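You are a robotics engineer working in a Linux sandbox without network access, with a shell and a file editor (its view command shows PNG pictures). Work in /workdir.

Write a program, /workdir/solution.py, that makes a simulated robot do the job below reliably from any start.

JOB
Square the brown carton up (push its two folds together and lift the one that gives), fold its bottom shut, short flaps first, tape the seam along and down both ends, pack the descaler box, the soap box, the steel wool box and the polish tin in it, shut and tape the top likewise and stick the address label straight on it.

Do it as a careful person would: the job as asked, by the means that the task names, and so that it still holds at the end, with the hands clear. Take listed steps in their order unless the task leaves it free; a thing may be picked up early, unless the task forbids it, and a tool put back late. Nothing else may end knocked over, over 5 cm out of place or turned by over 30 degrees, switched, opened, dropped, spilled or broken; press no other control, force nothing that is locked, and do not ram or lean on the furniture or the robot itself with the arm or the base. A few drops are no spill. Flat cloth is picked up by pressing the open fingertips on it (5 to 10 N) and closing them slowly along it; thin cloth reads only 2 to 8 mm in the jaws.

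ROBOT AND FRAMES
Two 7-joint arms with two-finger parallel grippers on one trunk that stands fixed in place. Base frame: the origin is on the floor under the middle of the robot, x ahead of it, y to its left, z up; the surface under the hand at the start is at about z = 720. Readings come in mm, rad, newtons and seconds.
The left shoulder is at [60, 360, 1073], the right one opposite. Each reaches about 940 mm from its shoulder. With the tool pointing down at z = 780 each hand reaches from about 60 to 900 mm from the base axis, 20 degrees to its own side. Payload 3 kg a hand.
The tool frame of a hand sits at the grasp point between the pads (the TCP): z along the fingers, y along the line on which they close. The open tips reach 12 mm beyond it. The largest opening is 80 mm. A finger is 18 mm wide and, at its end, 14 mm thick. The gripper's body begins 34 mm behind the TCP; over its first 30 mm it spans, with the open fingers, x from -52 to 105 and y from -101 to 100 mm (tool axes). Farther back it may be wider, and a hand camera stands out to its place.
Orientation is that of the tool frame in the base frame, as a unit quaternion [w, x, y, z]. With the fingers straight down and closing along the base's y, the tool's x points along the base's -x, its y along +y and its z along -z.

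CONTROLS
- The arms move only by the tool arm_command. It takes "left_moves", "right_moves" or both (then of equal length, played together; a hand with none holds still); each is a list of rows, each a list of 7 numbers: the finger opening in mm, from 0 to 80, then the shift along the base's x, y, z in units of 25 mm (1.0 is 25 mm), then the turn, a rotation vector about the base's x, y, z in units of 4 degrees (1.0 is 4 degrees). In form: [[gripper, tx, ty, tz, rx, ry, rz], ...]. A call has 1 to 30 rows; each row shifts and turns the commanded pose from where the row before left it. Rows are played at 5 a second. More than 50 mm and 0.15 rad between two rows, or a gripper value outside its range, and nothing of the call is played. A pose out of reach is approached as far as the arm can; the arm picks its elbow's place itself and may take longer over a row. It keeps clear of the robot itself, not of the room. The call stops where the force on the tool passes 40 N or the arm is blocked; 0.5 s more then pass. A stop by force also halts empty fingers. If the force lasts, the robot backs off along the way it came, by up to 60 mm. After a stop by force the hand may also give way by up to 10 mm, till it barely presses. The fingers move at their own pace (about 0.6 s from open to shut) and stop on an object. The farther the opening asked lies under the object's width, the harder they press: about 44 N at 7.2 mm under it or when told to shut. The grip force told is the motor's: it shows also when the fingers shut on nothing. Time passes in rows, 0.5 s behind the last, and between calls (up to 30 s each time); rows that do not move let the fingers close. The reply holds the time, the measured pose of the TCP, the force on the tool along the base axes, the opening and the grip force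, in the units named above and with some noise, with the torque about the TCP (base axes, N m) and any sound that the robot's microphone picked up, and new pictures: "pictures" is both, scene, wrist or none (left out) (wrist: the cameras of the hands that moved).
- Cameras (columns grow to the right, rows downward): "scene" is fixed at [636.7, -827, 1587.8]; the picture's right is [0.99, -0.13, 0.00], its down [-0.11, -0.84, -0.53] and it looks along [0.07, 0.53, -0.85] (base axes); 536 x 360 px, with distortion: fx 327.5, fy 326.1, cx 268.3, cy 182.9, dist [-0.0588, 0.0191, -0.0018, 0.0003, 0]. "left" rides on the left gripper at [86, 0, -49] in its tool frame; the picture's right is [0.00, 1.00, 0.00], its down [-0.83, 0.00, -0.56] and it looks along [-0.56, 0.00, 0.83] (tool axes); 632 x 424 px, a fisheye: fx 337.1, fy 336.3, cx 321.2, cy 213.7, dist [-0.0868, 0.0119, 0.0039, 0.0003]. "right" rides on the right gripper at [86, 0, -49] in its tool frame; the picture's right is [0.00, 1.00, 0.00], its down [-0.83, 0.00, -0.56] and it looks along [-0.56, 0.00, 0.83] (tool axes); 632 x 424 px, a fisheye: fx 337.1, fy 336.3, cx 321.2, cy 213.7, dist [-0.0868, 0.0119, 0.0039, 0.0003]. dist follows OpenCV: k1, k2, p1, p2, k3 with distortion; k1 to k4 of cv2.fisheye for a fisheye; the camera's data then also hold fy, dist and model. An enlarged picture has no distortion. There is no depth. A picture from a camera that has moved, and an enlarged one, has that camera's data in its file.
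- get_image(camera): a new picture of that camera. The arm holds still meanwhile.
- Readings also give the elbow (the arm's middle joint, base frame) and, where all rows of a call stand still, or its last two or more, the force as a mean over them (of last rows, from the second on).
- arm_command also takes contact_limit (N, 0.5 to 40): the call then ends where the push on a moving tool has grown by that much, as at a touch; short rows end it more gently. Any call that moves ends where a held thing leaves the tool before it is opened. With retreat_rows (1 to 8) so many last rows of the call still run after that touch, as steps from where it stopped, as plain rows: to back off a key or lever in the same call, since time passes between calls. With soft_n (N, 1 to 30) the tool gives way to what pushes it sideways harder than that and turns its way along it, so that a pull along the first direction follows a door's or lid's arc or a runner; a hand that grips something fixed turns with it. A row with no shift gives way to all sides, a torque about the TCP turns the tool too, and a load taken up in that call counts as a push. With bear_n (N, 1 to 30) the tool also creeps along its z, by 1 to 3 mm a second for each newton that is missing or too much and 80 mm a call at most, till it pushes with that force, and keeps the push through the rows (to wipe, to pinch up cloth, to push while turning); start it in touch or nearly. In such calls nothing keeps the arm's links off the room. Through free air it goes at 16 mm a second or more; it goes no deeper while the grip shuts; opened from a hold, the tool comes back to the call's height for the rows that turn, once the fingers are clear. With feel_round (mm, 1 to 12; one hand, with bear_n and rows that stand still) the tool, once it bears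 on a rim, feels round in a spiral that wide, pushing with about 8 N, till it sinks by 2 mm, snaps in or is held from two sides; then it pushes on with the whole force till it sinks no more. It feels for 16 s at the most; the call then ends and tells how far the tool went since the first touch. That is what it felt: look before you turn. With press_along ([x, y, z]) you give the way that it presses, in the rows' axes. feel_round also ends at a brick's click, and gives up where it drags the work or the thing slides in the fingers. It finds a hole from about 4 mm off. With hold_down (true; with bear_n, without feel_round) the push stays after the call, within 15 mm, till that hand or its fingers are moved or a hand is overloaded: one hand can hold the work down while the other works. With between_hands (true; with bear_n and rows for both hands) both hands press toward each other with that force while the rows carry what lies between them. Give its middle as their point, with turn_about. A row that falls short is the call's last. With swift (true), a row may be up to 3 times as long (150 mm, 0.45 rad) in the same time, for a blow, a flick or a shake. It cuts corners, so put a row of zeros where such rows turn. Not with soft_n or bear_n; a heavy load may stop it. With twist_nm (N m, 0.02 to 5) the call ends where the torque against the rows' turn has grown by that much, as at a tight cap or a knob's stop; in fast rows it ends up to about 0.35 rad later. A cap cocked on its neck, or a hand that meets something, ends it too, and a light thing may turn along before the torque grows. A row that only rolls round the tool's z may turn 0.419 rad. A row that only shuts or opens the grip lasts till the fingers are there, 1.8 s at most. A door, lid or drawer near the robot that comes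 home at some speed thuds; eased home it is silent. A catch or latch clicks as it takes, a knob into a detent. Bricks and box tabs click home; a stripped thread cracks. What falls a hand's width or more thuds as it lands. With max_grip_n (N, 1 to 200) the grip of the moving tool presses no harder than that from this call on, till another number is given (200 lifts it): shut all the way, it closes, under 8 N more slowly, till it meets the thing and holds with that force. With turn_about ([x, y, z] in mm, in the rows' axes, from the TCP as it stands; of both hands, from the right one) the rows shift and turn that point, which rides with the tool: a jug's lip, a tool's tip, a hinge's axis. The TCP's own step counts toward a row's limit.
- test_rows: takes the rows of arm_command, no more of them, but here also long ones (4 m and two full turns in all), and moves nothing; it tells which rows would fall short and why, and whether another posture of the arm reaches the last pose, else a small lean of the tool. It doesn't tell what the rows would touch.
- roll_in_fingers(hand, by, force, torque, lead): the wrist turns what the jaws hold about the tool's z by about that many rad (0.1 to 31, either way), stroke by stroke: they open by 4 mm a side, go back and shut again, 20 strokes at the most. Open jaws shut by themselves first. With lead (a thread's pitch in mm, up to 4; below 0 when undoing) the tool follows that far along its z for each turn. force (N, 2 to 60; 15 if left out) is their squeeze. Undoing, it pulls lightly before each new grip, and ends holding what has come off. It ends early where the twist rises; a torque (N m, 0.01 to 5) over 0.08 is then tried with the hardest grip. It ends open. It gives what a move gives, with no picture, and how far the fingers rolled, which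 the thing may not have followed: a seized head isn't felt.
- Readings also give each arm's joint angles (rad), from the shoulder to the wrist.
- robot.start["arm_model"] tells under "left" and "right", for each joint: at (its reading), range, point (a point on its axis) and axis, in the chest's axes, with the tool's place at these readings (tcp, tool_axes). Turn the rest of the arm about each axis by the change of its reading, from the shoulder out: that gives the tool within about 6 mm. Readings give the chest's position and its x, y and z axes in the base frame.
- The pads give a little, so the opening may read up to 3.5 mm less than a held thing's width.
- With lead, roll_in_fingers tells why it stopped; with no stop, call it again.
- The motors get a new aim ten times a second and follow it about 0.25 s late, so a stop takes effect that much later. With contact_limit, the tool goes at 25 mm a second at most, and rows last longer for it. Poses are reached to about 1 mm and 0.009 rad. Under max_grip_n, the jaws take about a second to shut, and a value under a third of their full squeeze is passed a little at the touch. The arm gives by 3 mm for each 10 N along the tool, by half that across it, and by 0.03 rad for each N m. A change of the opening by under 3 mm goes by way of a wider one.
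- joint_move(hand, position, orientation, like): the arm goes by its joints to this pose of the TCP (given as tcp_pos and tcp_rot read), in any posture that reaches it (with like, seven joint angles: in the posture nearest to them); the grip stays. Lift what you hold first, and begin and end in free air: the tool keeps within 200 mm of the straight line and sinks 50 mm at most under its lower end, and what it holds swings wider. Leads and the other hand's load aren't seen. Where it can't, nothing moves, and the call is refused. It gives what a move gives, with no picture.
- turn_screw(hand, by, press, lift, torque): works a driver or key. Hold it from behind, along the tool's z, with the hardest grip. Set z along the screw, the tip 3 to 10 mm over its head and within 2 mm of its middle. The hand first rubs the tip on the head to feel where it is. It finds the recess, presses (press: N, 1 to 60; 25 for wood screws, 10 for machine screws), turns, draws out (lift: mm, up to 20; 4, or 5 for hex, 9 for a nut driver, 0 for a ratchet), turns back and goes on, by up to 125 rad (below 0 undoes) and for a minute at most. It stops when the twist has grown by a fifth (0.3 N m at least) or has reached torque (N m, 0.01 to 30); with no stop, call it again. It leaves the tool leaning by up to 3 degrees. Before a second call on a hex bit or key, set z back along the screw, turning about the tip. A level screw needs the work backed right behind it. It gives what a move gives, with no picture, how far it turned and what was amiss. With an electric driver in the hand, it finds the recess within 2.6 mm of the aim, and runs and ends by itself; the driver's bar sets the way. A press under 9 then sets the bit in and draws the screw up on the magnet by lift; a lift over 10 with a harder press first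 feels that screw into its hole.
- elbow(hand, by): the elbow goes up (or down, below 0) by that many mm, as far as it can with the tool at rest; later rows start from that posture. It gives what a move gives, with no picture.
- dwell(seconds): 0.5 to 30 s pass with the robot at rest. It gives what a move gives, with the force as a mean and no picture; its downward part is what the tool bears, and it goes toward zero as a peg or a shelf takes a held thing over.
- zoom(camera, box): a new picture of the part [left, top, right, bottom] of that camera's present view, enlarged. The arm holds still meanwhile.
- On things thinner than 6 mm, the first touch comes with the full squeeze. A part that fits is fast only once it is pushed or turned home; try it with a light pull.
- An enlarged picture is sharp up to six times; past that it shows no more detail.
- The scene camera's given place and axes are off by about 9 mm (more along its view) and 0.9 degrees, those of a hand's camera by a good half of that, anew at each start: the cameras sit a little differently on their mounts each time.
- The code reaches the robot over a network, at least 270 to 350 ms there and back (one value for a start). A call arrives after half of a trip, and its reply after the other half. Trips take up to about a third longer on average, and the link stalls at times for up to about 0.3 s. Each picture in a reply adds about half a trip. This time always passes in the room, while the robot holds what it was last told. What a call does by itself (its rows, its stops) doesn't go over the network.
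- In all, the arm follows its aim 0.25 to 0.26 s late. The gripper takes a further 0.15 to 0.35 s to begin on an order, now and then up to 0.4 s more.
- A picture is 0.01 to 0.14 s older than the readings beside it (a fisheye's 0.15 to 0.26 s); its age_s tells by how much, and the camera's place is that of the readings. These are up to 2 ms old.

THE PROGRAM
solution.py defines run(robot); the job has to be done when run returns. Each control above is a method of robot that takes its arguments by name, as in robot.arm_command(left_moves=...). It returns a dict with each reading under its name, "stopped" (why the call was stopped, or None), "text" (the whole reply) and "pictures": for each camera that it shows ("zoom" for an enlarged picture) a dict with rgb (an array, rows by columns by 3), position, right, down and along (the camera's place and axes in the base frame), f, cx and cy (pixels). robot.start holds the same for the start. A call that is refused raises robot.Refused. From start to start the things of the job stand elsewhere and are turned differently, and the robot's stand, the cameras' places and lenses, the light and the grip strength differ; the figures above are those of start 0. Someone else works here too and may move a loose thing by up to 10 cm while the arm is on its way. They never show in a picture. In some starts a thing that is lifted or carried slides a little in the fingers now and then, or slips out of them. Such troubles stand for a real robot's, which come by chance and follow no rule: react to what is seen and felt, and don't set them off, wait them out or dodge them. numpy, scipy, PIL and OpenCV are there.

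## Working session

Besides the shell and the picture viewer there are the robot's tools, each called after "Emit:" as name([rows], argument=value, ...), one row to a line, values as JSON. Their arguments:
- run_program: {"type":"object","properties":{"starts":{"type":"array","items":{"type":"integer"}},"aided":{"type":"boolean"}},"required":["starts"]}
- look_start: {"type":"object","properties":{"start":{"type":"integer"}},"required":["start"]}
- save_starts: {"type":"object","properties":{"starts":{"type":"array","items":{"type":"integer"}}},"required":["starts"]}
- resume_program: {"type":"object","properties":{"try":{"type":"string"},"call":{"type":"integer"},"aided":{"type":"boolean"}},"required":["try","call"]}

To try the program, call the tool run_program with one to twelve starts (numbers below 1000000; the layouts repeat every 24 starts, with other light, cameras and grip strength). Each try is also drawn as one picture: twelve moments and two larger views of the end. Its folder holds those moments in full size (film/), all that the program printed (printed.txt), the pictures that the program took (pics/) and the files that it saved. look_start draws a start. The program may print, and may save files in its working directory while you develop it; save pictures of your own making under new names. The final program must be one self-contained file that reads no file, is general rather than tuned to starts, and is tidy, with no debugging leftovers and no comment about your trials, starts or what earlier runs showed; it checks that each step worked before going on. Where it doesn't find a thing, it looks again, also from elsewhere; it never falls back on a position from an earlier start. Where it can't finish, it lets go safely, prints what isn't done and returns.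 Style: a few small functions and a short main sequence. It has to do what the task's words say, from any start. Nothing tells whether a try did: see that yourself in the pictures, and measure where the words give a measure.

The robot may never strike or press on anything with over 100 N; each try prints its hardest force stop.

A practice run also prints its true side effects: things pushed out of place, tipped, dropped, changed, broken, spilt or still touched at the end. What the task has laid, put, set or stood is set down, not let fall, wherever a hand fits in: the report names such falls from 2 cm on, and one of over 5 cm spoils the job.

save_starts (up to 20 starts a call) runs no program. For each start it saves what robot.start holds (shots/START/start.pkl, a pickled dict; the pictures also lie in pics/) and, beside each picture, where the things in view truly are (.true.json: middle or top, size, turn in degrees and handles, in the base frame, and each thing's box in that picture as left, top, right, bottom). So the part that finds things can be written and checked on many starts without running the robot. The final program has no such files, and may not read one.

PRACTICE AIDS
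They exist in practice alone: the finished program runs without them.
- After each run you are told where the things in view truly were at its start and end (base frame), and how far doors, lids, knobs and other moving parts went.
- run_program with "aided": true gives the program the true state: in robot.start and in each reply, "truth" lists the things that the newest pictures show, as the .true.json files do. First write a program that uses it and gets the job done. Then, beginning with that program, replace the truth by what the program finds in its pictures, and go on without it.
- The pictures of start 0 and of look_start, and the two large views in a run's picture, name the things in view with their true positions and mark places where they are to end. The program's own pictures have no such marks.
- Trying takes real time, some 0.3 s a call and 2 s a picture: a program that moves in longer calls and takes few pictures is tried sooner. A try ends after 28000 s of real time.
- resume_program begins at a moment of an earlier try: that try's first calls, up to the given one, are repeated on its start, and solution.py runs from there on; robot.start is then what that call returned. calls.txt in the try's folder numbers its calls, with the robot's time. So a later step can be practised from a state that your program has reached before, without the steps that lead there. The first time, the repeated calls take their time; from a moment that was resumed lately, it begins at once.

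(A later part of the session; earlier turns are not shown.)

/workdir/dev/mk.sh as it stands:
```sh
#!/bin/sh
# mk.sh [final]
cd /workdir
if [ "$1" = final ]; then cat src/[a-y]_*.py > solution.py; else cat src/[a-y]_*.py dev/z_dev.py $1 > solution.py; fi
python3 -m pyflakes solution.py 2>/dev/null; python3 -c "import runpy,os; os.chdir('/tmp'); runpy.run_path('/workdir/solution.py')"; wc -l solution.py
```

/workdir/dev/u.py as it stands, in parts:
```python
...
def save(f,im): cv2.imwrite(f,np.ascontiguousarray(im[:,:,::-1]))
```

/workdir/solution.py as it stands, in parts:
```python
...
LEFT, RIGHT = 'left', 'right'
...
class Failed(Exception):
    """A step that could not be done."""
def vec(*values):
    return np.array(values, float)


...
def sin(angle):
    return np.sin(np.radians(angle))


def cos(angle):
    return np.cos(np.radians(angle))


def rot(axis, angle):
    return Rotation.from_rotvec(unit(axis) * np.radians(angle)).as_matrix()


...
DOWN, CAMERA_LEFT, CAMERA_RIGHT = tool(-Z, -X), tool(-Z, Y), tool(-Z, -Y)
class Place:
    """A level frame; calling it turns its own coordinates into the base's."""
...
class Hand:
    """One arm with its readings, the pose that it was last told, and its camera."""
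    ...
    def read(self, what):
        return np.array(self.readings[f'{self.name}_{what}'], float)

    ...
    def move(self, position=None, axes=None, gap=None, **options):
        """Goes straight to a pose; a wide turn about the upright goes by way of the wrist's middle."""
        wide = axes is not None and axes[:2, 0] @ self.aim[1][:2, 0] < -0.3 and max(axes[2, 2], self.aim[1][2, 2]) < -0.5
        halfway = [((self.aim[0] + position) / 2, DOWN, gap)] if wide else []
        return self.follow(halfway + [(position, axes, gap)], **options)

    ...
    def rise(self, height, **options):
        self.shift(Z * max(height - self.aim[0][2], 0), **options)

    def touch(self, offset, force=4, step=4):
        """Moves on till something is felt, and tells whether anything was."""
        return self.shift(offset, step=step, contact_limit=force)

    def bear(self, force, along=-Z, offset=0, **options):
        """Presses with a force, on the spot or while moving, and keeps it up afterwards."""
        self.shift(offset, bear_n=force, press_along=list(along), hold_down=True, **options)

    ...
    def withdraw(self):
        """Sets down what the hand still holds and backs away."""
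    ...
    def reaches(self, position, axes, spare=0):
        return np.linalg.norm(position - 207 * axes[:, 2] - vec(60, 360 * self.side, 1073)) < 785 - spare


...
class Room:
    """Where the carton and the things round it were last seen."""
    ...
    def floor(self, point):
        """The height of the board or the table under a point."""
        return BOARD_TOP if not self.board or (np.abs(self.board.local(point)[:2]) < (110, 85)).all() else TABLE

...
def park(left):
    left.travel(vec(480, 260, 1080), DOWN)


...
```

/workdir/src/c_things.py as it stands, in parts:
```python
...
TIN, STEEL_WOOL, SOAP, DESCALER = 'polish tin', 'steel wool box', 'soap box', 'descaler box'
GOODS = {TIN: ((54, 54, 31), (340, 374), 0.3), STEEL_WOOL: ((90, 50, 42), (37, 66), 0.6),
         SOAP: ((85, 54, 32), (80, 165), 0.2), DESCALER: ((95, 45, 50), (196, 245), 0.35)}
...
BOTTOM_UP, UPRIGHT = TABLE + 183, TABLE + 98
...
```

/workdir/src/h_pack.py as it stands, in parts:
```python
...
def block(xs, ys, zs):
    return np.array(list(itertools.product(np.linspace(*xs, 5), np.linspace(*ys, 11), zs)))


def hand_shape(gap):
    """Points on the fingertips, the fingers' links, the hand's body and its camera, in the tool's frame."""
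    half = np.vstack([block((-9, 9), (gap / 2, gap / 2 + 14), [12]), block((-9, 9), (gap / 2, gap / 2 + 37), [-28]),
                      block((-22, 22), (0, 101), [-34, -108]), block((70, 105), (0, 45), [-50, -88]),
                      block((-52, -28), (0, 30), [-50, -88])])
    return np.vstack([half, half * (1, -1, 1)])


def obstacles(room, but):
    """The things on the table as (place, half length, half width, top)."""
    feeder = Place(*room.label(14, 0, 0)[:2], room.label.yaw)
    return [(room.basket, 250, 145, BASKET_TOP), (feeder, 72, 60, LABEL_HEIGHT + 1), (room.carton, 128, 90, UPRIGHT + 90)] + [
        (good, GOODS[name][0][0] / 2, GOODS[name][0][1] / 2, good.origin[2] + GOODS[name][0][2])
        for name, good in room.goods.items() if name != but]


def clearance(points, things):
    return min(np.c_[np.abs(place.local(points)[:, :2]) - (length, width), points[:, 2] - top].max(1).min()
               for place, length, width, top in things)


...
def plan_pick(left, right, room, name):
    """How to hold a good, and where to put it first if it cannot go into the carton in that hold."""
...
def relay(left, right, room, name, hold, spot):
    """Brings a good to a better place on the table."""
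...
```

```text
truly, at the start (base frame, mm): brown carton middle [678.0, -288.0, 722.0], turned -97.0 degrees; descaler box middle [745.0, 51.0, 751.0], turned -16.0 degrees; brown carton inside top [634.0, -283.0, 808.0], turned -97.0 degrees; soap box middle [639.0, 81.0, 742.0], turned -16.0 degrees; steel wool box middle [720.0, -37.0, 747.0], turned -16.0 degrees; polish tin middle [614.0, -8.0, 741.0], turned -106.0 degrees; address label middle [902.0, 50.0, 795.0], turned -97.0 degrees; brown carton back bottom flap middle [565.0, -446.0, 732.0], turned to 0.0 degrees (shut 90.0, open 0.0); brown carton front bottom flap middle [585.0, -277.0, 722.0], turned to 0.0 degrees (shut 90.0, open 0.0); brown carton left bottom flap middle [593.0, -243.0, 729.0], turned to 0.0 degrees (shut 90.0, open 0.0); grey board middle [679.0, 23.0, 723.0], turned -106.0 degrees; orange t-shirt middle [678.0, 315.0, 751.0]; brown carton back wall middle [658.0, -457.0, 732.0], turned to 178.0 degrees (shut 90.0, open 0.0); brown carton left wall middle [682.0, -254.0, 729.0], turned to 2.0 degrees (shut 90.0, open 0.0)
truly, at the end (base frame, mm): brown carton middle [642.0, -232.0, 772.0], turned -3.0 degrees; descaler box middle [646.0, -287.0, 780.0], turned 87.0 degrees; soap box middle [645.0, -280.0, 739.0], turned 88.0 degrees; steel wool box middle [731.0, -288.0, 748.0], turned 89.0 degrees; polish tin middle [638.0, -358.0, 739.0], turned 171.0 degrees; address label middle [613.0, -275.0, 825.0], turned -94.0 degrees; brown carton front top flap middle [640.0, -275.0, 823.0], turned to 90.2 degrees (shut 90.0, open 0.0); brown carton back top flap middle [641.0, -363.0, 823.0], turned to 89.9 degrees (shut 90.0, open 0.0); brown carton right top flap middle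 [719.0, -324.0, 819.0], turned to 89.9 degrees (shut 90.0, open 0.0); brown carton left top flap middle [562.0, -314.0, 817.0], turned to 93.0 degrees (shut 90.0, open 0.0); brown carton back wall middle [639.0, -406.0, 772.0], turned to 91.8 degrees (shut 90.0, open 0.0); brown carton right wall middle [762.0, -325.0, 772.0], turned to 88.2 degrees (shut 90.0, open 0.0); brown carton left wall middle [518.0, -314.0, 772.0], turned to 88.2 degrees (shut 90.0, open 0.0); brown carton front bottom flap middle [640.0, -276.0, 722.0], turned to 90.0 degrees (shut 90.0, open 0.0); brown carton back bottom flap middle [641.0, -363.0, 722.0], turned to 90.0 degrees (shut 90.0, open 0.0); brown carton left bottom flap middle [562.0, -314.0, 725.0], turned to 89.7 degrees (shut 90.0, open 0.0)
truly, parts that move: brown carton back bottom flap turns from 90 (shut) to 0 (open) degrees: 0 at the start, -3.1 to 90.4 on the way, 90 at the end; brown carton front bottom flap turns from 90 (shut) to 0 (open) degrees: 0 at the start, 0 to 90.4 on the way, 90 at the end; brown carton left bottom flap turns from 90 (shut) to 0 (open) degrees: 0 at the start, 0 to 155.2 on the way, 89.7 at the end; brown carton back wall turns from 90 (shut) to 0 (open) degrees: 178 at the start, 46.9 to 178 on the way, 91.8 at the end; brown carton left wall turns from 90 (shut) to 0 (open) degrees: 2 at the start, 2 to 133.1 on the way, 88.2 at the end; brown carton back top flap turns from 90 (shut) to 0 (open) degrees: 0 at the start, -6.2 to 90.3 on the way, 89.9 at the end; brown carton left top flap turns from 90 (shut) to 0 (open) degrees: 0 at the start, 0 to 158.7 on the way, 93 at the end; brown carton front top flap turns from 90 (shut) to 0 (open) degrees: 0 at the start, -1.3 to 90.4 on the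 way, 90.2 at the end

start 301: the program ran to its end; ended at 1084 s after 429 calls; force stops 0; side effects: none; picture: runs/096_start301/film.png
truly, at the start (base frame, mm): brown carton middle [701.0, -289.0, 722.0], turned -76.0 degrees; descaler box middle [739.0, 72.0, 751.0], turned -2.0 degrees; brown carton inside top [658.0, -300.0, 808.0], turned -76.0 degrees; soap box middle [629.0, 75.0, 742.0], turned -2.0 degrees; steel wool box middle [736.0, -20.0, 747.0], turned -2.0 degrees; polish tin middle [626.0, -17.0, 741.0], turned -92.0 degrees; address label middle [882.0, 62.0, 795.0], turned -100.0 degrees; brown carton left bottom flap middle [606.0, -277.0, 729.0], turned to 0.0 degrees (shut 90.0, open 0.0); brown carton front bottom flap middle [610.0, -312.0, 722.0], turned to 0.0 degrees (shut 90.0, open 0.0); brown carton back bottom flap middle [652.0, -476.0, 732.0], turned to 0.0 degrees (shut 90.0, open 0.0); brown carton left wall middle [693.0, -255.0, 729.0], turned to 2.0 degrees (shut 90.0, open 0.0); brown carton right bottom flap middle [664.0, -510.0, 725.0], turned to -0.0 degrees (shut 90.0, open 0.0); brown carton back wall middle [743.0, -454.0, 732.0], turned to 178.0 degrees (shut 90.0, open 0.0); brown carton left top flap middle [780.0, -233.0, 729.0], turned to 0.0 degrees (shut 90.0, open 0.0); brown carton front top flap middle [792.0, -266.0, 722.0], turned to 0.0 degrees (shut 90.0, open 0.0); brown carton back top flap middle [834.0, -431.0, 732.0], turned to 0.0 degrees (shut 90.0, open 0.0)
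truly, at the end (base frame, mm): brown carton middle [637.0, -229.0, 772.0], turned -2.0 degrees; descaler box middle [639.0, -285.0, 780.0], turned 87.0 degrees; soap box middle [640.0, -281.0, 739.0], turned 87.0 degrees; steel wool box middle [728.0, -286.0, 748.0], turned 89.0 degrees; polish tin middle [632.0, -360.0, 739.0], turned 176.0 degrees; address label middle [606.0, -273.0, 825.0], turned -93.0 degrees; brown carton front top flap middle [635.0, -272.0, 823.0], turned to 90.2 degrees (shut 90.0, open 0.0); brown carton back top flap middle [637.0, -360.0, 823.0], turned to 89.8 degrees (shut 90.0, open 0.0); brown carton right top flap middle [715.0, -320.0, 819.0], turned to 89.9 degrees (shut 90.0, open 0.0); brown carton left top flap middle [557.0, -312.0, 816.0], turned to 93.7 degrees (shut 90.0, open 0.0); brown carton back wall middle [636.0, -403.0, 772.0], turned to 91.9 degrees (shut 90.0, open 0.0); brown carton left wall middle [514.0, -312.0, 772.0], turned to 88.1 degrees (shut 90.0, open 0.0); brown carton right wall middle [758.0, -321.0, 772.0], turned to 88.1 degrees (shut 90.0, open 0.0); brown carton front bottom flap middle [635.0, -273.0, 722.0], turned to 90.0 degrees (shut 90.0, open 0.0); brown carton back bottom flap middle [637.0, -360.0, 722.0], turned to 90.0 degrees (shut 90.0, open 0.0); brown carton left bottom flap middle [558.0, -312.0, 725.0], turned to 89.7 degrees (shut 90.0, open 0.0)
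truly, parts that move: brown carton left bottom flap turns from 90 (shut) to 0 (open) degrees: 0 at the start, 0 to 151.4 on the way, 89.7 at the end; brown carton front bottom flap turns from 90 (shut) to 0 (open) degrees: 0 at the start, 0 to 90.4 on the way, 90 at the end; brown carton back bottom flap turns from 90 (shut) to 0 (open) degrees: 0 at the start, -3.1 to 90.4 on the way, 90 at the end; brown carton left wall turns from 90 (shut) to 0 (open) degrees: 2 at the start, 2 to 133.6 on the way, 88.1 at the end; brown carton right bottom flap turns from 90 (shut) to 0 (open) degrees: -0 at the start, -0 to 155.8 on the way, 89.7 at the end; brown carton back wall turns from 90 (shut) to 0 (open) degrees: 178 at the start, 46.4 to 178 on the way, 91.9 at the end; brown carton left top flap turns from 90 (shut) to 0 (open) degrees: 0 at the start, 0 to 156.8 on the way, 93.7 at the end; brown carton front top flap turns from 90 (shut) to 0 (open) degrees: 0 at the start, -1.3 to 90.4 on the way, 90.2 at the end

start 307: the program ran to its end; ended at 1070 s after 428 calls; force stops 0; side effects: none; picture: runs/096_start307/film.png
truly, at the start (base frame, mm): brown carton middle [678.0, -288.0, 722.0], turned -97.0 degrees; descaler box middle [745.0, 51.0, 751.0], turned -16.0 degrees; brown carton inside top [634.0, -283.0, 808.0], turned -97.0 degrees; soap box middle [639.0, 81.0, 742.0], turned -16.0 degrees; steel wool box middle [720.0, -37.0, 747.0], turned -16.0 degrees; polish tin middle [614.0, -8.0, 741.0], turned -106.0 degrees; address label middle [902.0, 50.0, 795.0], turned -97.0 degrees; brown carton back bottom flap middle [565.0, -446.0, 732.0], turned to 0.0 degrees (shut 90.0, open 0.0); brown carton front bottom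 flap middle [585.0, -277.0, 722.0], turned to 0.0 degrees (shut 90.0, open 0.0); orange t-shirt middle [678.0, 315.0, 751.0]; brown carton left bottom flap middle [593.0, -243.0, 729.0], turned to 0.0 degrees (shut 90.0, open 0.0); brown carton back wall middle [658.0, -457.0, 732.0], turned to 178.0 degrees (shut 90.0, open 0.0); wash basket middle [800.0, 305.0, 762.0], turned -90.0 degrees; brown carton left wall middle [682.0, -254.0, 729.0], turned to 2.0 degrees (shut 90.0, open 0.0); grey board middle [679.0, 23.0, 723.0], turned -106.0 degrees; brown carton back top flap middle [751.0, -468.0, 732.0], turned to 0.0 degrees (shut 90.0, open 0.0)
truly, at the end (base frame, mm): brown carton middle [636.0, -234.0, 772.0], turned -2.0 degrees; descaler box middle [646.0, -288.0, 780.0], turned 88.0 degrees; soap box middle [641.0, -282.0, 739.0], turned 89.0 degrees; steel wool box middle [727.0, -285.0, 748.0], turned 94.0 degrees; polish tin middle [635.0, -364.0, 739.0], turned 164.0 degrees; address label middle [612.0, -278.0, 825.0], turned -93.0 degrees; brown carton front top flap middle [634.0, -277.0, 823.0], turned to 90.2 degrees (shut 90.0, open 0.0); brown carton back top flap middle [638.0, -364.0, 823.0], turned to 89.8 degrees (shut 90.0, open 0.0); brown carton right top flap middle [715.0, -324.0, 819.0], turned to 89.9 degrees (shut 90.0, open 0.0); brown carton left top flap middle [557.0, -317.0, 817.0], turned to 93.5 degrees (shut 90.0, open 0.0); brown carton back wall middle [636.0, -407.0, 772.0], turned to 92.0 degrees (shut 90.0, open 0.0); brown carton left wall middle [514.0, -317.0, 772.0], turned to 88.0 degrees (shut 90.0, open 0.0); brown carton right wall middle [758.0, -324.0, 772.0], turned to 88.0 degrees (shut 90.0, open 0.0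); brown carton front bottom flap middle [634.0, -277.0, 722.0], turned to 90.0 degrees (shut 90.0, open 0.0); brown carton left bottom flap middle [557.0, -317.0, 725.0], turned to 89.7 degrees (shut 90.0, open 0.0); brown carton back bottom flap middle [638.0, -364.0, 722.0], turned to 90.0 degrees (shut 90.0, open 0.0)
truly, parts that move: brown carton back bottom flap turns from 90 (shut) to 0 (open) degrees: 0 at the start, -3.1 to 90.3 on the way, 90 at the end; brown carton front bottom flap turns from 90 (shut) to 0 (open) degrees: 0 at the start, 0 to 90.4 on the way, 90 at the end; brown carton left bottom flap turns from 90 (shut) to 0 (open) degrees: 0 at the start, 0 to 158.5 on the way, 89.7 at the end; brown carton back wall turns from 90 (shut) to 0 (open) degrees: 178 at the start, 47.5 to 178 on the way, 92 at the end; brown carton left wall turns from 90 (shut) to 0 (open) degrees: 2 at the start, 2 to 132.5 on the way, 88 at the end; brown carton back top flap turns from 90 (shut) to 0 (open) degrees: 0 at the start, -8.7 to 90.3 on the way, 89.8 at the end; brown carton left top flap turns from 90 (shut) to 0 (open) degrees: 0 at the start, 0 to 159 on the way, 93.5 at the end; brown carton front top flap turns from 90 (shut) to 0 (open) degrees: 0 at the start, -2 to 90.4 on the way, 90.2 at the end
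```

```bash
cd /workdir; cat src/h_pack.py; grep -n "^GOODS" -A3 src/c_things.py; tail -12 runs/096_start276/calls.txt | cut -c1-120; grep -n -i "stop\|force" runs/096_start279/calls.txt | head -5 | cut -c1-200; ls runs/096_start276/film | tail -4; ls runs/096_start276/pics | tail -6
python3 - <<'E'
import glob
from PIL import Image, ImageDraw
R=sorted(glob.glob('runs/096_*')); W,H=420,282
M=Image.new('RGB',(W*4,H*3))
for i,r in enumerate(R):
    p=sorted(glob.glob(r+'/pics/*.png'))[-1]
    im=Image.open(p).convert('RGB').resize((W,H)); ImageDraw.Draw(im).text((4,4),r[-3:],fill='red'); M.paste(im,(i%4*W,i//4*H))
M.save('view/w096.png')
E
```

```text
# ---------------------------------------------------------------- packing

# For each good: where the fingertips hold it (along it, over its foot), the tool's pitch, and the fingers' place and axes
# in the carton. The near end stays empty, because the near flap is creased into it.
PACKING = {TIN: (0, 19, -13, vec(1, -45, -94.5), rot(Y, 8) @ rot(X, -13) @ CAMERA_LEFT),
           STEEL_WOOL: (7, 25, 0, vec(19, 26.5, -92), CAMERA_RIGHT),
           SOAP: (10, 16, 0, vec(2, 26.5, -94.5), rot(Y, 3) @ CAMERA_RIGHT),
           DESCALER: (5, 30, 0, vec(2, 26.5, -62.5), CAMERA_RIGHT)}


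def block(xs, ys, zs):
    return np.array(list(itertools.product(np.linspace(*xs, 5), np.linspace(*ys, 11), zs)))


def hand_shape(gap):
    """Points on the fingertips, the fingers' links, the hand's body and its camera, in the tool's frame."""
    half = np.vstack([block((-9, 9), (gap / 2, gap / 2 + 14), [12]), block((-9, 9), (gap / 2, gap / 2 + 37), [-28]),
                      block((-22, 22), (0, 101), [-34, -108]), block((70, 105), (0, 45), [-50, -88]),
                      block((-52, -28), (0, 30), [-50, -88])])
    return np.vstack([half, half * (1, -1, 1)])


def obstacles(room, but):
    """The things on the table as (place, half length, half width, top)."""
    feeder = Place(*room.label(14, 0, 0)[:2], room.label.yaw)
    return [(room.basket, 250, 145, BASKET_TOP), (feeder, 72, 60, LABEL_HEIGHT + 1), (room.carton, 128, 90, UPRIGHT + 90)] + [
        (good, GOODS[name][0][0] / 2, GOODS[name][0][1] / 2, good.origin[2] + GOODS[name][0][2])
        for name, good in room.goods.items() if name != but]


def clearance(points, things):
    return min(np.c_[np.abs(place.local(points)[:, :2]) - (length, width), points[:, 2] - top].max(1).min()
               for place, length, width, top in things)


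class Hold:
    """A way to hold a good: turned about the upright, rolled about its length and pitched about the closing line."""

    def __init__(self, hand, name, turn, height, roll, pitch):
        offset, best_height, best_pitch = PACKING[name][:3]
        self.hand, self.turn, self.height, self.gap = hand, turn, height, GOODS[name][0][1] + 14
        self.axes = rot(Z, turn) @ rot(X, roll) @ rot(Y, best_pitch + pitch) @ DOWN
        self.tip, self.shape = rot(Z, turn) @ vec(-offset, 0, height), hand_shape(self.gap)
        self.fits_in = hand.side < 0 and np.hypot(roll, pitch) < 9 and height >= best_height
        self.cost = 100 * (not self.fits_in) + abs(roll) * height / 12 + abs(pitch) / 2 + abs(height - best_height) / 3 + abs(turn) / 60

    def pose(self, good):
        axes = good.axes @ self.axes
        return good(*self.tip) - 12 * axes[:, 2], axes

    def free(self, good, things):
        position, axes = self.pose(good)
        if abs(wrap(good.yaw + self.turn)) > 115 or not self.hand.reaches(position, axes):
            return False
        points = position + self.shape @ axes.T
        return points[:, 2].min() > good.origin[2] + 0.5 and clearance(points, things) > 2.5


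def holds(left, right, name):
    """The ways to hold a good, the best first."""
    length, width, height = GOODS[name][0]
    turns = range(-90, 91, 30) if length == width else (0, 180)
    ways = itertools.product((right, left), [name], turns, {16, PACKING[name][1], height - 14},
                             (0, -6, 6, -12, 12, -18, 18), (0, -6, 6, -15, 15, -25, 25))
    return sorted((Hold(*way) for way in ways), key=lambda hold: hold.cost)


def free_spot(room, name, hold, direct):
    """The nearest place to which a good can be brought in one hold and from which it can be packed in another."""
    good, things, (length, width, _) = room.goods[name], obstacles(room, name), GOODS[name][0]
    foot = block((-length / 2 - 6, length / 2 + 6), (-width / 2 - 6, width / 2 + 6), [0])
    spots = [Place(x, y, good.yaw + turn, room.floor(vec(x, y, 0)))
             for x in range(575, 780, 12) for y in range(-200, 120, 12) for turn in (0, -30, 30, -60, 60)]
    for spot in sorted(spots, key=lambda spot: np.linalg.norm(spot.origin - good.origin) + abs(spot.yaw - good.yaw)):
        points = spot.origin + foot @ spot.axes.T
        if clearance(points, things) < 4 or len({room.floor(point) for point in points}) > 1 or not hold.free(spot, things):
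            continue
        nearby = [Place(*(spot.origin[:2] + off), spot.yaw, spot.origin[2]) for off in vec((6, 6), (-6, -6))]
        if all(any(way.free(place, things) for way in direct) for place in nearby):
            return spot


def plan_pick(left, right, room, name):
    """How to hold a good, and where to put it first if it cannot go into the carton in that hold."""
    ways, things = holds(left, right, name), obstacles(room, name)
    free = [hold for hold in ways if hold.free(room.goods[name], things)]
    if free and free[0].fits_in:
        return free[0], None
    for hold in free[:12]:
        spot = free_spot(room, name, hold, [way for way in ways if way.fits_in and way.cost < 6])
        if spot:
            return hold, spot
    raise Failed(f'there is no room to take hold of the {name}')


def pick(room, name, hold):
    """Takes a good, provided that a close look shows it still in its place."""
    hand, good = hold.hand, room.goods[name]
    position, axes = hold.pose(good)
    hand.move(vec(*position[:2] - 0.05 * (position[:2] - (60, 360 * hand.side)), 1000), axes, 80)
    seen = room.find_good(hand.look(position + 115 * Z), name)
    if seen:
        room.goods[name] = seen = Place(*seen.origin[:2], good.yaw + wrap(seen.yaw - good.yaw, 180), seen.origin[2])
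    if seen and seen.near(good, 14, 12):
        position, axes = hold.pose(seen)
        hand.move(position + 50 * Z, axes, hold.gap, tail=2)
        if hand.touch(-50 * Z, 5, 5) or not hand.grip(25, hold.gap - 3, 30):
            hand.release(hold.gap)
        hand.shift(70 * Z, step=20)
    return hand.load


def put_down(hold, spot):
    hand, (position, axes) = hold.hand, hold.pose(spot)
    hand.follow([(position + Z * height, axes, 0) for height in (75, 35)], step=20)
    hand.touch(-43 * Z, 3)
    hand.release(hold.gap)
    hand.shift(80 * Z, step=20)


def inside(box, x, y, z, axes, gap):
    """The pose with the fingertips at a point in the carton."""
    return box(x, y, z) - 12 * box.axes @ axes[:, 2], box.axes @ axes, gap


def look_in(right, room, name):
    """Finds the carton anew, and tells where a good shows in it; None if it does not."""
    _, y, floor = PACKING[name][3]
    for side in (-np.sign(y), np.sign(y)):
        room.carton = box = find_open(right, room.carton, UNFOLDED, side)[0]
        spot = spot_good(right.view, name, Place(*box.origin[:2], box.yaw, UPRIGHT + floor), (-115, 115), (-80, 80))
        if spot is not None:
            return box.local(spot)


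def lower_in(right, room, name, hold):
    """Lowers the held good into the carton and lets it go, unless it meets something on the way."""
    (x, y, floor), axes = PACKING[name][3:]
    half_hidden = find_open(right, room.carton, UNFOLDED, -np.sign(y))[0]
    room.carton = box = room.carton if half_hidden.near(room.carton, 18, 3) else half_hidden
    way = [(min(x, 8), 0.6 * y, hold.height + 104), (min(x, 8), 0.6 * y, hold.height + 70), (min(x, 8), y, 55),
           (min(x, 8), y, 15), (x, y, -10)]
    right.move(*inside(box, *way[0], axes, 0), tail=2)
    right.follow([inside(box, *at, axes, 0) for at in way[1:] + [(x, y, floor + hold.height - 8)]], step=6, contact_limit=4)
    tips = box.local(right.aim[0])[2] - 12
    if tips < floor + hold.height + 14:
        right.release(right.read('opening') + 9)
    right.follow([inside(box, *at, axes, None) for at in way[::-1] if at[2] > tips] + [inside(box, 0, 0, 230, axes, None)],
                 step=20, brushing=True)
    return not right.load


def push_to_far_end(left, right, room):
    """The hand is too wide to reach the carton's end, so the fingers push the steel wool box there as they open."""
    def tip(x, z, lean, gap):
        return inside(room.carton, x, 26.5, z, rot(Y, lean) @ CAMERA_RIGHT, gap)
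    spot = look_in(right, room, STEEL_WOOL)
    if spot is None or spot[0] > 76:
        return spot is not None
    x = np.clip(spot[0] - 49, -32, 4)
    lean = np.interp(x, (-32, -8), (17, 0))
    right.move(*tip(4, 160, 0, 0), max_grip_n=200)
    right.follow([tip(4, 10, 0, 0), tip(x, -36, lean, 0)], step=20, tail=3)
    if not right.move(*tip(x, -66, lean, 0), step=5, contact_limit=3):
        right.follow([tip(12, -66, 0, 0)] + [tip(12, -66, 0, gap) for gap in range(8, 73, 8)], step=4, tail=3, brushing=True)
    right.follow([tip(4, -36, 0, 40), tip(4, 130, 0, 40), tip(0, 230, 0, 40)], step=20, brushing=True)
    return False


def relay(left, right, room, name, hold, spot):
    """Brings a good to a better place on the table."""
    if hold.hand is left:
        right.move(vec(560, -400, 1080), DOWN)
    try:
        if pick(room, name, hold):
            put_down(hold, spot)
            room.goods[name] = spot
    except Stopped:
        hold.hand.withdraw()
    hold.hand.rise(1000)
    park(left)


def carry_in(right, room, name, hold):
    """Brings the held good into the carton, or back to its place if it does not go in."""
    right.rise(990, step=30)
    if not any(lower_in(right, room, name, hold) for _ in range(2)):
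        position, axes = hold.pose(room.goods[name])
        right.move(position + 240 * Z, axes)
        put_down(hold, room.goods[name])


def pack(left, right, room, name):
    """Packs one good, by way of a better place on the table if the right hand cannot take it straight."""
    room.carton = draw_in(right, room, room.carton, UNFOLDED)[0]
    hold, spot = plan_pick(left, right, room, name)
    if spot:
        relay(left, right, room, name, hold, spot)
        if room.goods[name] is spot:
            return False
    elif pick(room, name, hold):
        carry_in(right, room, name, hold)
    right.rise(1000)
    if look_in(right, room, name) is not None:
        return True
    room.find_goods(right, room.goods)
    return False


def pack_goods(left, right, room):
    for name in PACKING:
        attempt(f'the {name} was not packed', pack, left, right, room, name, tries=7)
        if name == STEEL_WOOL:
            attempt(f'the {name} does not slide to the far end', push_to_far_end, left, right, room, tries=5)
        del room.goods[name]
29:GOODS = {TIN: ((54, 54, 31), (340, 374), 0.3), STEEL_WOOL: ((90, 50, 42), (37, 66), 0.6),
30-         SOAP: ((85, 54, 32), (80, 165), 0.2), DESCALER: ((95, 45, 50), (196, 245), 0.35)}
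31-
32-
206 539.7 s arm_command
207 540.1 s get_image
208 546.4 s arm_command
209 546.7 s get_image
210 550.7 s arm_command
211 551.0 s get_image
212 553.5 s arm_command
213 555.0 s arm_command
214 556.1 s arm_command
215 558.2 s arm_command
216 559.6 s arm_command
217 560.7 s arm_command
08_307s.png
09_364s.png
10_456s.png
11_561s.png
248_right.json
248_right.png
250_right.json
250_right.png
252_right.json
252_right.png
```

View /workdir/view/w096.png

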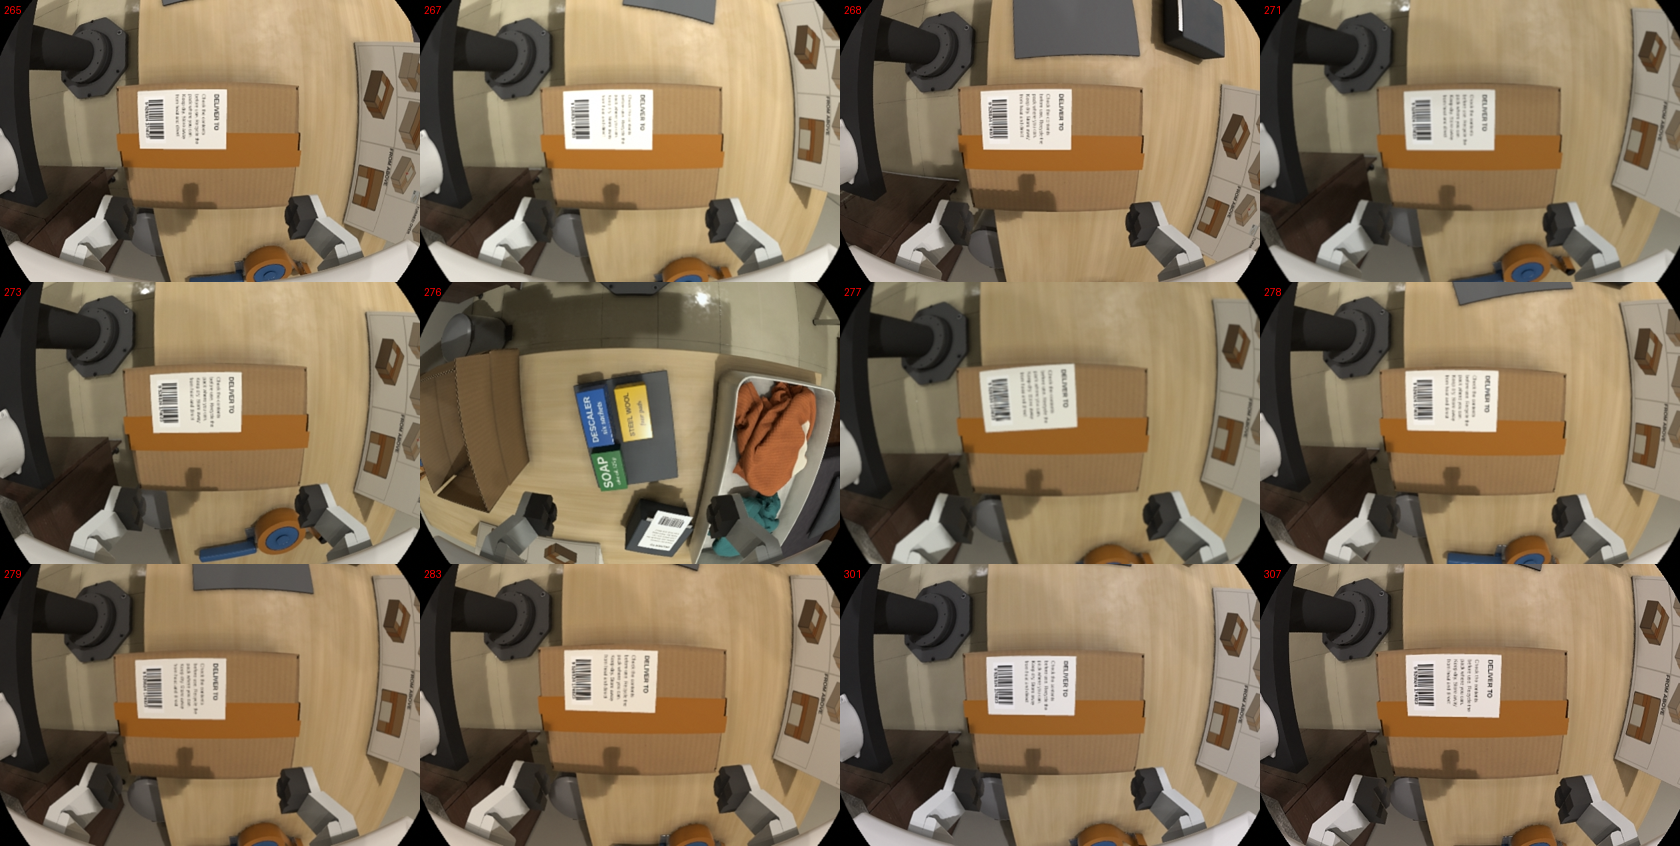

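```bash
cd /workdir; python3 - <<'E'
s=open('src/h_pack.py').read()
def sub(a,b):
    global s
    assert s.count(a)==1,a
    s=s.replace(a,b)
sub('''    raise Failed(f'there is no room to take hold of the {name}')
''','''    return None, None


def plan_slide(left, right, room, name):
    """For a good that is hemmed in: a hand, its pose on the good's top, and the shift that makes room for the fingers."""
    good, things, (length, width, height) = room.goods[name], obstacles(room, name), GOODS[name][0]
    foot = good.origin + block((-length / 2, length / 2), (-width / 2, width / 2), [0]) @ good.axes.T
    fingers = good.origin + block((-20, 20), (-width / 2 - 21, width / 2 + 21), [0]) @ good.axes.T
    shifts = [far * vec(cos(angle), sin(angle), 0) for far in (15, 25, 35, 50) for angle in range(0, 360, 20)]
    shifts = [shift for shift in shifts if 575 < (good.origin + shift)[0] < 780 and clearance(foot + shift, things) > 3
              and room.floor(good.origin + shift) == room.floor(good.origin)]
    top = good(0, 0, height + 12)
    ways = [(hand, rot(Z, turn) @ DOWN) for hand in (right, left) for turn in (0, -45, 45, -90, 90)]
    ways = [(hand, axes) for hand, axes in ways if hand.reaches(top, axes) and clearance(top + hand_shape(10) @ axes.T, things) > 1]
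    if not shifts or not ways:
        raise Failed(f'there is no room to take hold of the {name}')
    return *ways[0], top, max(shifts, key=lambda shift: min(clearance(fingers + shift, things), 20) - np.linalg.norm(shift) / 10)
''')
sub('''def carry_in(''','''def slide_clear(left, right, room, name):
    """Slides a good away from its neighbours, with the fingertips pressed on its top."""
    hand, axes, top, shift = plan_slide(left, right, room, name)
    if hand is left:
        right.move(vec(560, -400, 1080), DOWN)
    try:
        hand.move(vec(*top[:2], 1000), axes, 10)
        hand.move(top + 20 * Z, tail=2)
        if hand.touch(-28 * Z):
            hand.bear(7, tail=4)
            hand.bear(7, offset=shift, step=3, tail=2)
        hand.shift(60 * Z, step=20, brushing=True)
    except Stopped:
        hand.withdraw()
    hand.rise(1000)
    park(left)


def carry_in(''')
sub('''    if spot:
        relay(''','''    if not hold:
        slide_clear(left, right, room, name)
    elif spot:
        relay(''')
open('src/h_pack.py','w').write(s)
E
sh dev/mk.sh final; grep -n "def floor" -B32 -A6 src/c_things.py | cut -c1-160; grep -n "def park" -A4 src/*.py; grep -n "\.bear(" src/*.py | cut -c1-170
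python3 - <<'E'
exec(open('/workdir/solution.py').read())
class Rb:
    Refused=RuntimeError
    start={f'{h}_{k}':v for h in('left','right') for k,v in(('tcp_pos',[600,0,1000]),('tcp_rot',[0,0,1,0]),('contact_force',[0,0,5]),('opening',80))}
    def arm_command(s,**k):
        print({a:(len(b) if 'moves' in a else b) for a,b in k.items()}); return {'stopped':'touch' if 'contact_limit' in k else None,'text':''}
    def joint_move(s,**k): return {'stopped':None,'text':''}
r=Rb(); l,g=Hand(r,LEFT),Hand(r,RIGHT); room=Room.__new__(Room)
room.board=Place(681,-5,10,726); room.basket=Place(800,305,0); room.label=Place(872,68,-18,795); room.carton=Place(630,-311,-1,UPRIGHT)
room.goods={STEEL_WOOL:Place(628,4,9,726),SOAP:Place(743,-40,10,726),DESCALER:Place(634,-58,10,726)}
print(plan_pick(l,g,room,STEEL_WOOL)); h,a,t,sh=plan_slide(l,g,room,STEEL_WOOL); print(h.name,t,sh)
slide_clear(l,g,room,STEEL_WOOL)
room.goods[STEEL_WOOL]=Place(628+sh[0],4+sh[1],9,726); print(plan_pick(l,g,room,STEEL_WOOL))
E
```

```text
1537 solution.py
src/e_square.py:99:def park(left):
src/e_square.py-100-    left.travel(vec(480, 260, 1080), DOWN)
src/e_square.py-101-
src/e_square.py-102-
src/e_square.py-103-# ---------------------------------------------------------------- squaring the carton up
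src/f_flaps.py:127:    left.bear(force, tail=6)
src/f_flaps.py:136:    right.bear(14, tail=6)
src/f_flaps.py:164:    left.bear(12, tail=6)
src/g_tape.py:87:    hand.bear(6, -along, tail=3)
src/g_tape.py:91:    hand.bear(6, -along, Z * rise, step=6)
src/g_tape.py:101:            return hand.bear(8, tail=5)
src/g_tape.py:112:    hand.bear(6, tail=6)
src/g_tape.py:115:    hand.bear(5.5, along, tail=6)
src/g_tape.py:116:    hand.bear(5.5, along, Z * (-TAPE_DOWN - gun.roller()[2]), step=6)
src/g_tape.py:134:    hand.bear(8, offset=gun.box.axes[:, 0] * (-109 - gun.roller()[0]), step=8)
src/h_pack.py:211:            hand.bear(7, tail=4)
src/h_pack.py:212:            hand.bear(7, offset=shift, step=3, tail=2)
(None, None)
right [628.   4. 780.] [17.5        30.31088913  0.        ]
{'right_moves': 1}
{'right_moves': 7}
{'right_moves': 7, 'contact_limit': 4}
{'right_moves': 5, 'bear_n': 7, 'press_along': [np.float64(-0.0), np.float64(-0.0), np.float64(-1.0)], 'hold_down': True}
{'right_moves': 14, 'bear_n': 7, 'press_along': [np.float64(-0.0), np.float64(-0.0), np.float64(-1.0)], 'hold_down': True}
{'right_moves': 3}
{'right_moves': 1}
{'left_moves': 8}
(<__main__.Hold object at 0x7efc8937d090>, None)
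```

```bash
cd /workdir; sed -i 's/"""How to hold a good, and where to put it first if it cannot go into the carton in that hold\."""/"""How to hold a good (None if it is hemmed in), and where to put it first if it cannot be packed in that hold."""/' src/h_pack.py; sh dev/mk.sh final; cp solution.py dev/final_v3.py; grep -nE "open\(|pickle|log\(|truth" solution.py | grep -v find_open
```

```text
1537 solution.py
181:            light = cv2.GaussianBlur(np.log(view.rgb.astype(np.float32) + 20), (0, 0), 0.7)
```

Emit:
run_program(starts=[276,312,314,317,318,320,322,323,324,329,330,332])

```text
start 276: the program ran to its end; ended at 1021 s after 401 calls; force stops 0; side effects: none; picture: runs/097_start276/film.png
truly, at the start (base frame, mm): brown carton middle [709.0, -298.0, 722.0], turned -89.0 degrees; descaler box middle [634.0, -58.0, 751.0], turned -170.0 degrees; brown carton inside top [665.0, -299.0, 808.0], turned -89.0 degrees; soap box middle [743.0, -40.0, 742.0], turned -170.0 degrees; steel wool box middle [619.0, 32.0, 747.0], turned -170.0 degrees; polish tin middle [727.0, 51.0, 741.0], turned 100.0 degrees; address label middle [872.0, 68.0, 795.0], turned -108.0 degrees; grey board middle [681.0, -5.0, 723.0], turned 100.0 degrees; brown carton back bottom flap middle [618.0, -470.0, 732.0], turned to 0.0 degrees (shut 90.0, open 0.0); brown carton front bottom flap middle [615.0, -300.0, 722.0], turned to 0.0 degrees (shut 90.0, open 0.0); brown carton left bottom flap middle [619.0, -265.0, 729.0], turned to 0.0 degrees (shut 90.0, open 0.0); brown carton back wall middle [712.0, -468.0, 732.0], turned to 178.0 degrees (shut 90.0, open 0.0); brown carton left wall middle [709.0, -263.0, 729.0], turned to 2.0 degrees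 (shut 90.0, open 0.0); orange t-shirt middle [678.0, 315.0, 751.0]; brown carton back top flap middle [806.0, -467.0, 732.0], turned to 0.0 degrees (shut 90.0, open 0.0); brown carton left top flap middle [799.0, -262.0, 729.0], turned to 0.0 degrees (shut 90.0, open 0.0)
truly, at the end (base frame, mm): brown carton middle [635.0, -229.0, 772.0], turned -2.0 degrees; descaler box middle [640.0, -285.0, 780.0], turned -93.0 degrees; soap box middle [638.0, -276.0, 739.0], turned -93.0 degrees; steel wool box middle [724.0, -288.0, 748.0], turned -91.0 degrees; polish tin middle [631.0, -359.0, 739.0], turned 7.0 degrees; address label middle [602.0, -271.0, 825.0], turned -92.0 degrees; brown carton front top flap middle [633.0, -273.0, 823.0], turned to 90.2 degrees (shut 90.0, open 0.0); brown carton back top flap middle [636.0, -360.0, 823.0], turned to 89.8 degrees (shut 90.0, open 0.0); brown carton right top flap middle [713.0, -321.0, 819.0], turned to 89.9 degrees (shut 90.0, open 0.0); brown carton left top flap middle [556.0, -312.0, 816.0], turned to 93.6 degrees (shut 90.0, open 0.0); brown carton back wall middle [634.0, -403.0, 772.0], turned to 92.1 degrees (shut 90.0, open 0.0); brown carton left wall middle [513.0, -312.0, 772.0], turned to 87.9 degrees (shut 90.0, open 0.0); brown carton right wall middle [756.0, -321.0, 772.0], turned to 87.9 degrees (shut 90.0, open 0.0); brown carton front bottom flap middle [633.0, -273.0, 722.0], turned to 90.0 degrees (shut 90.0, open 0.0); brown carton back bottom flap middle [636.0, -360.0, 722.0], turned to 90.0 degrees (shut 90.0, open 0.0); brown carton left bottom flap middle [556.0, -312.0, 725.0], turned to 89.7 degrees (shut 90.0, open 0.0)
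truly, parts that move: brown carton back bottom flap turns from 90 (shut) to 0 (open) degrees: 0 at the start, -3.1 to 90.3 on the way, 90 at the end; brown carton front bottom flap turns from 90 (shut) to 0 (open) degrees: 0 at the start, 0 to 90.4 on the way, 90 at the end; brown carton left bottom flap turns from 90 (shut) to 0 (open) degrees: 0 at the start, 0 to 155.7 on the way, 89.7 at the end; brown carton back wall turns from 90 (shut) to 0 (open) degrees: 178 at the start, 47.4 to 178 on the way, 92.1 at the end; brown carton left wall turns from 90 (shut) to 0 (open) degrees: 2 at the start, 2 to 132.6 on the way, 87.9 at the end; brown carton back top flap turns from 90 (shut) to 0 (open) degrees: 0 at the start, -5.3 to 90.3 on the way, 89.8 at the end; brown carton left top flap turns from 90 (shut) to 0 (open) degrees: 0 at the start, 0 to 157.4 on the way, 93.6 at the end; brown carton front top flap turns from 90 (shut) to 0 (open) degrees: 0 at the start, -1.9 to 90.4 on the way, 90.2 at the end

start 312: the program ran to its end; ended at 1064 s after 420 calls; force stops 0; side effects: none; picture: runs/097_start312/film.png
truly, at the start (base frame, mm): brown carton middle [672.0, -384.0, 722.0], turned -93.0 degrees; descaler box middle [629.0, -163.0, 751.0], turned 173.0 degrees; brown carton inside top [627.0, -382.0, 808.0], turned -93.0 degrees; soap box middle [738.0, -177.0, 742.0], turned 173.0 degrees; steel wool box middle [641.0, -71.0, 747.0], turned 173.0 degrees; polish tin middle [750.0, -85.0, 741.0], turned 83.0 degrees; address label middle [875.0, -74.0, 795.0], turned -79.0 degrees; brown carton back bottom flap middle [570.0, -549.0, 732.0], turned to 0.0 degrees (shut 90.0, open 0.0); brown carton right bottom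 flap middle [572.0, -585.0, 725.0], turned to -0.0 degrees (shut 90.0, open 0.0); brown carton front bottom flap middle [578.0, -380.0, 722.0], turned to 0.0 degrees (shut 90.0, open 0.0); brown carton left bottom flap middle [584.0, -345.0, 729.0], turned to 0.0 degrees (shut 90.0, open 0.0); grey board middle [689.0, -125.0, 723.0], turned 83.0 degrees; brown carton back wall middle [664.0, -554.0, 732.0], turned to 178.0 degrees (shut 90.0, open 0.0); brown carton left wall middle [673.0, -349.0, 729.0], turned to 2.0 degrees (shut 90.0, open 0.0); orange t-shirt middle [678.0, 215.0, 751.0]; brown carton back top flap middle [757.0, -558.0, 732.0], turned to 0.0 degrees (shut 90.0, open 0.0)
truly, at the end (base frame, mm): brown carton middle [631.0, -251.0, 772.0], turned 0.0 degrees; descaler box middle [637.0, -306.0, 780.0], turned -89.0 degrees; brown carton inside top [632.0, -338.0, 728.0], turned 0.0 degrees; soap box middle [638.0, -302.0, 739.0], turned -90.0 degrees; steel wool box middle [725.0, -305.0, 748.0], turned -90.0 degrees; polish tin middle [634.0, -382.0, 739.0], turned -8.0 degrees; address label middle [602.0, -294.0, 825.0], turned -89.0 degrees; brown carton front top flap middle [632.0, -295.0, 823.0], turned to 90.2 degrees (shut 90.0, open 0.0); brown carton back top flap middle [638.0, -382.0, 823.0], turned to 89.8 degrees (shut 90.0, open 0.0); brown carton right top flap middle [713.0, -339.0, 819.0], turned to 89.9 degrees (shut 90.0, open 0.0); brown carton left top flap middle [556.0, -337.0, 817.0], turned to 92.7 degrees (shut 90.0, open 0.0); brown carton back wall middle [638.0, -425.0, 772.0], turned to 92.1 degrees (shut 90.0, open 0.0); brown carton right wall middle [757.0, -338.0, 772.0], turned to 87.9 degrees (shut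 90.0, open 0.0); brown carton left wall middle [513.0, -339.0, 772.0], turned to 87.9 degrees (shut 90.0, open 0.0); brown carton front bottom flap middle [632.0, -295.0, 722.0], turned to 90.0 degrees (shut 90.0, open 0.0); brown carton back bottom flap middle [638.0, -382.0, 722.0], turned to 90.0 degrees (shut 90.0, open 0.0)
truly, parts that move: brown carton back bottom flap turns from 90 (shut) to 0 (open) degrees: 0 at the start, -3.1 to 90.3 on the way, 90 at the end; brown carton right bottom flap turns from 90 (shut) to 0 (open) degrees: -0 at the start, -0.1 to 155.5 on the way, 89.7 at the end; brown carton front bottom flap turns from 90 (shut) to 0 (open) degrees: 0 at the start, 0 to 90.4 on the way, 90 at the end; brown carton left bottom flap turns from 90 (shut) to 0 (open) degrees: 0 at the start, 0 to 155.9 on the way, 89.7 at the end; brown carton back wall turns from 90 (shut) to 0 (open) degrees: 178 at the start, 46.9 to 178 on the way, 92.1 at the end; brown carton left wall turns from 90 (shut) to 0 (open) degrees: 2 at the start, 2 to 133.1 on the way, 87.9 at the end; brown carton back top flap turns from 90 (shut) to 0 (open) degrees: 0 at the start, -6.9 to 90.3 on the way, 89.8 at the end; brown carton left top flap turns from 90 (shut) to 0 (open) degrees: 0 at the start, 0 to 155.6 on the way, 92.7 at the end

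start 314: the program ran to its end; ended at 1056 s after 414 calls; force stops 0; side effects: none; picture: runs/097_start314/film.png
truly, at the start (base frame, mm): brown carton middle [691.0, -282.0, 722.0], turned -92.0 degrees; descaler box middle [725.0, 60.0, 751.0], turned 4.0 degrees; brown carton inside top [647.0, -280.0, 808.0], turned -92.0 degrees; soap box middle [616.0, 52.0, 742.0], turned 4.0 degrees; steel wool box middle [732.0, -32.0, 747.0], turned 4.0 degrees; polish tin middle [622.0, -40.0, 741.0], turned -86.0 degrees; address label middle [860.0, 22.0, 795.0], turned -71.0 degrees; brown carton back bottom flap middle [591.0, -448.0, 732.0], turned to 0.0 degrees (shut 90.0, open 0.0); brown carton front bottom flap middle [598.0, -278.0, 722.0], turned to 0.0 degrees (shut 90.0, open 0.0); brown carton back wall middle [685.0, -452.0, 732.0], turned to 178.0 degrees (shut 90.0, open 0.0); brown carton left bottom flap middle [603.0, -243.0, 729.0], turned to 0.0 degrees (shut 90.0, open 0.0); grey board middle [674.0, 11.0, 723.0], turned -86.0 degrees; brown carton left wall middle [693.0, -247.0, 729.0], turned to 2.0 degrees (shut 90.0, open 0.0); brown carton back top flap middle [778.0, -456.0, 732.0], turned to 0.0 degrees (shut 90.0, open 0.0); brown carton front top flap middle [785.0, -286.0, 722.0], turned to 0.0 degrees (shut 90.0, open 0.0); orange t-shirt middle [678.0, 315.0, 751.0]
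truly, at the end (base frame, mm): brown carton middle [629.0, -233.0, 772.0], turned 0.0 degrees; descaler box middle [635.0, -289.0, 780.0], turned 90.0 degrees; soap box middle [634.0, -283.0, 739.0], turned 90.0 degrees; steel wool box middle [717.0, -284.0, 748.0], turned 92.0 degrees; polish tin middle [629.0, -365.0, 739.0], turned -147.0 degrees; address label middle [596.0, -279.0, 825.0], turned -91.0 degrees; brown carton front top flap middle [629.0, -276.0, 823.0], turned to 90.2 degrees (shut 90.0, open 0.0); brown carton back top flap middle [634.0, -363.0, 823.0], turned to 89.8 degrees (shut 90.0, open 0.0); brown carton right top flap middle [710.0, -322.0, 819.0], turned to 89.9 degrees (shut 90.0, open 0.0); brown carton left top flap middle [553.0, -318.0, 816.0], turned to 94.2 degrees (shut 90.0, open 0.0); brown carton back wall middle [634.0, -407.0, 772.0], turned to 92.1 degrees (shut 90.0, open 0.0); brown carton left wall middle [510.0, -319.0, 772.0], turned to 87.9 degrees (shut 90.0, open 0.0); brown carton right wall middle [754.0, -321.0, 772.0], turned to 87.9 degrees (shut 90.0, open 0.0); brown carton front bottom flap middle [629.0, -276.0, 722.0], turned to 90.0 degrees (shut 90.0, open 0.0); brown carton back bottom flap middle [634.0, -364.0, 722.0], turned to 90.0 degrees (shut 90.0, open 0.0); brown carton left bottom flap middle [553.0, -318.0, 725.0], turned to 89.7 degrees (shut 90.0, open 0.0)
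truly, parts that move: brown carton back bottom flap turns from 90 (shut) to 0 (open) degrees: 0 at the start, -3.1 to 90.4 on the way, 90 at the end; brown carton front bottom flap turns from 90 (shut) to 0 (open) degrees: 0 at the start, 0 to 90.4 on the way, 90 at the end; brown carton back wall turns from 90 (shut) to 0 (open) degrees: 178 at the start, 47.2 to 178 on the way, 92.1 at the end; brown carton left bottom flap turns from 90 (shut) to 0 (open) degrees: 0 at the start, 0 to 157.2 on the way, 89.7 at the end; brown carton left wall turns from 90 (shut) to 0 (open) degrees: 2 at the start, 2 to 132.8 on the way, 87.9 at the end; brown carton back top flap turns from 90 (shut) to 0 (open) degrees: 0 at the start, -6.5 to 90.3 on the way, 89.8 at the end; brown carton front top flap turns from 90 (shut) to 0 (open) degrees: 0 at the start, -0.3 to 90.4 on the way, 90.2 at the end; brown carton left top flap turns from 90 (shut) to 0 (open) degrees: 0 at the start, 0 to 156.4 on the way, 94.2 at the end

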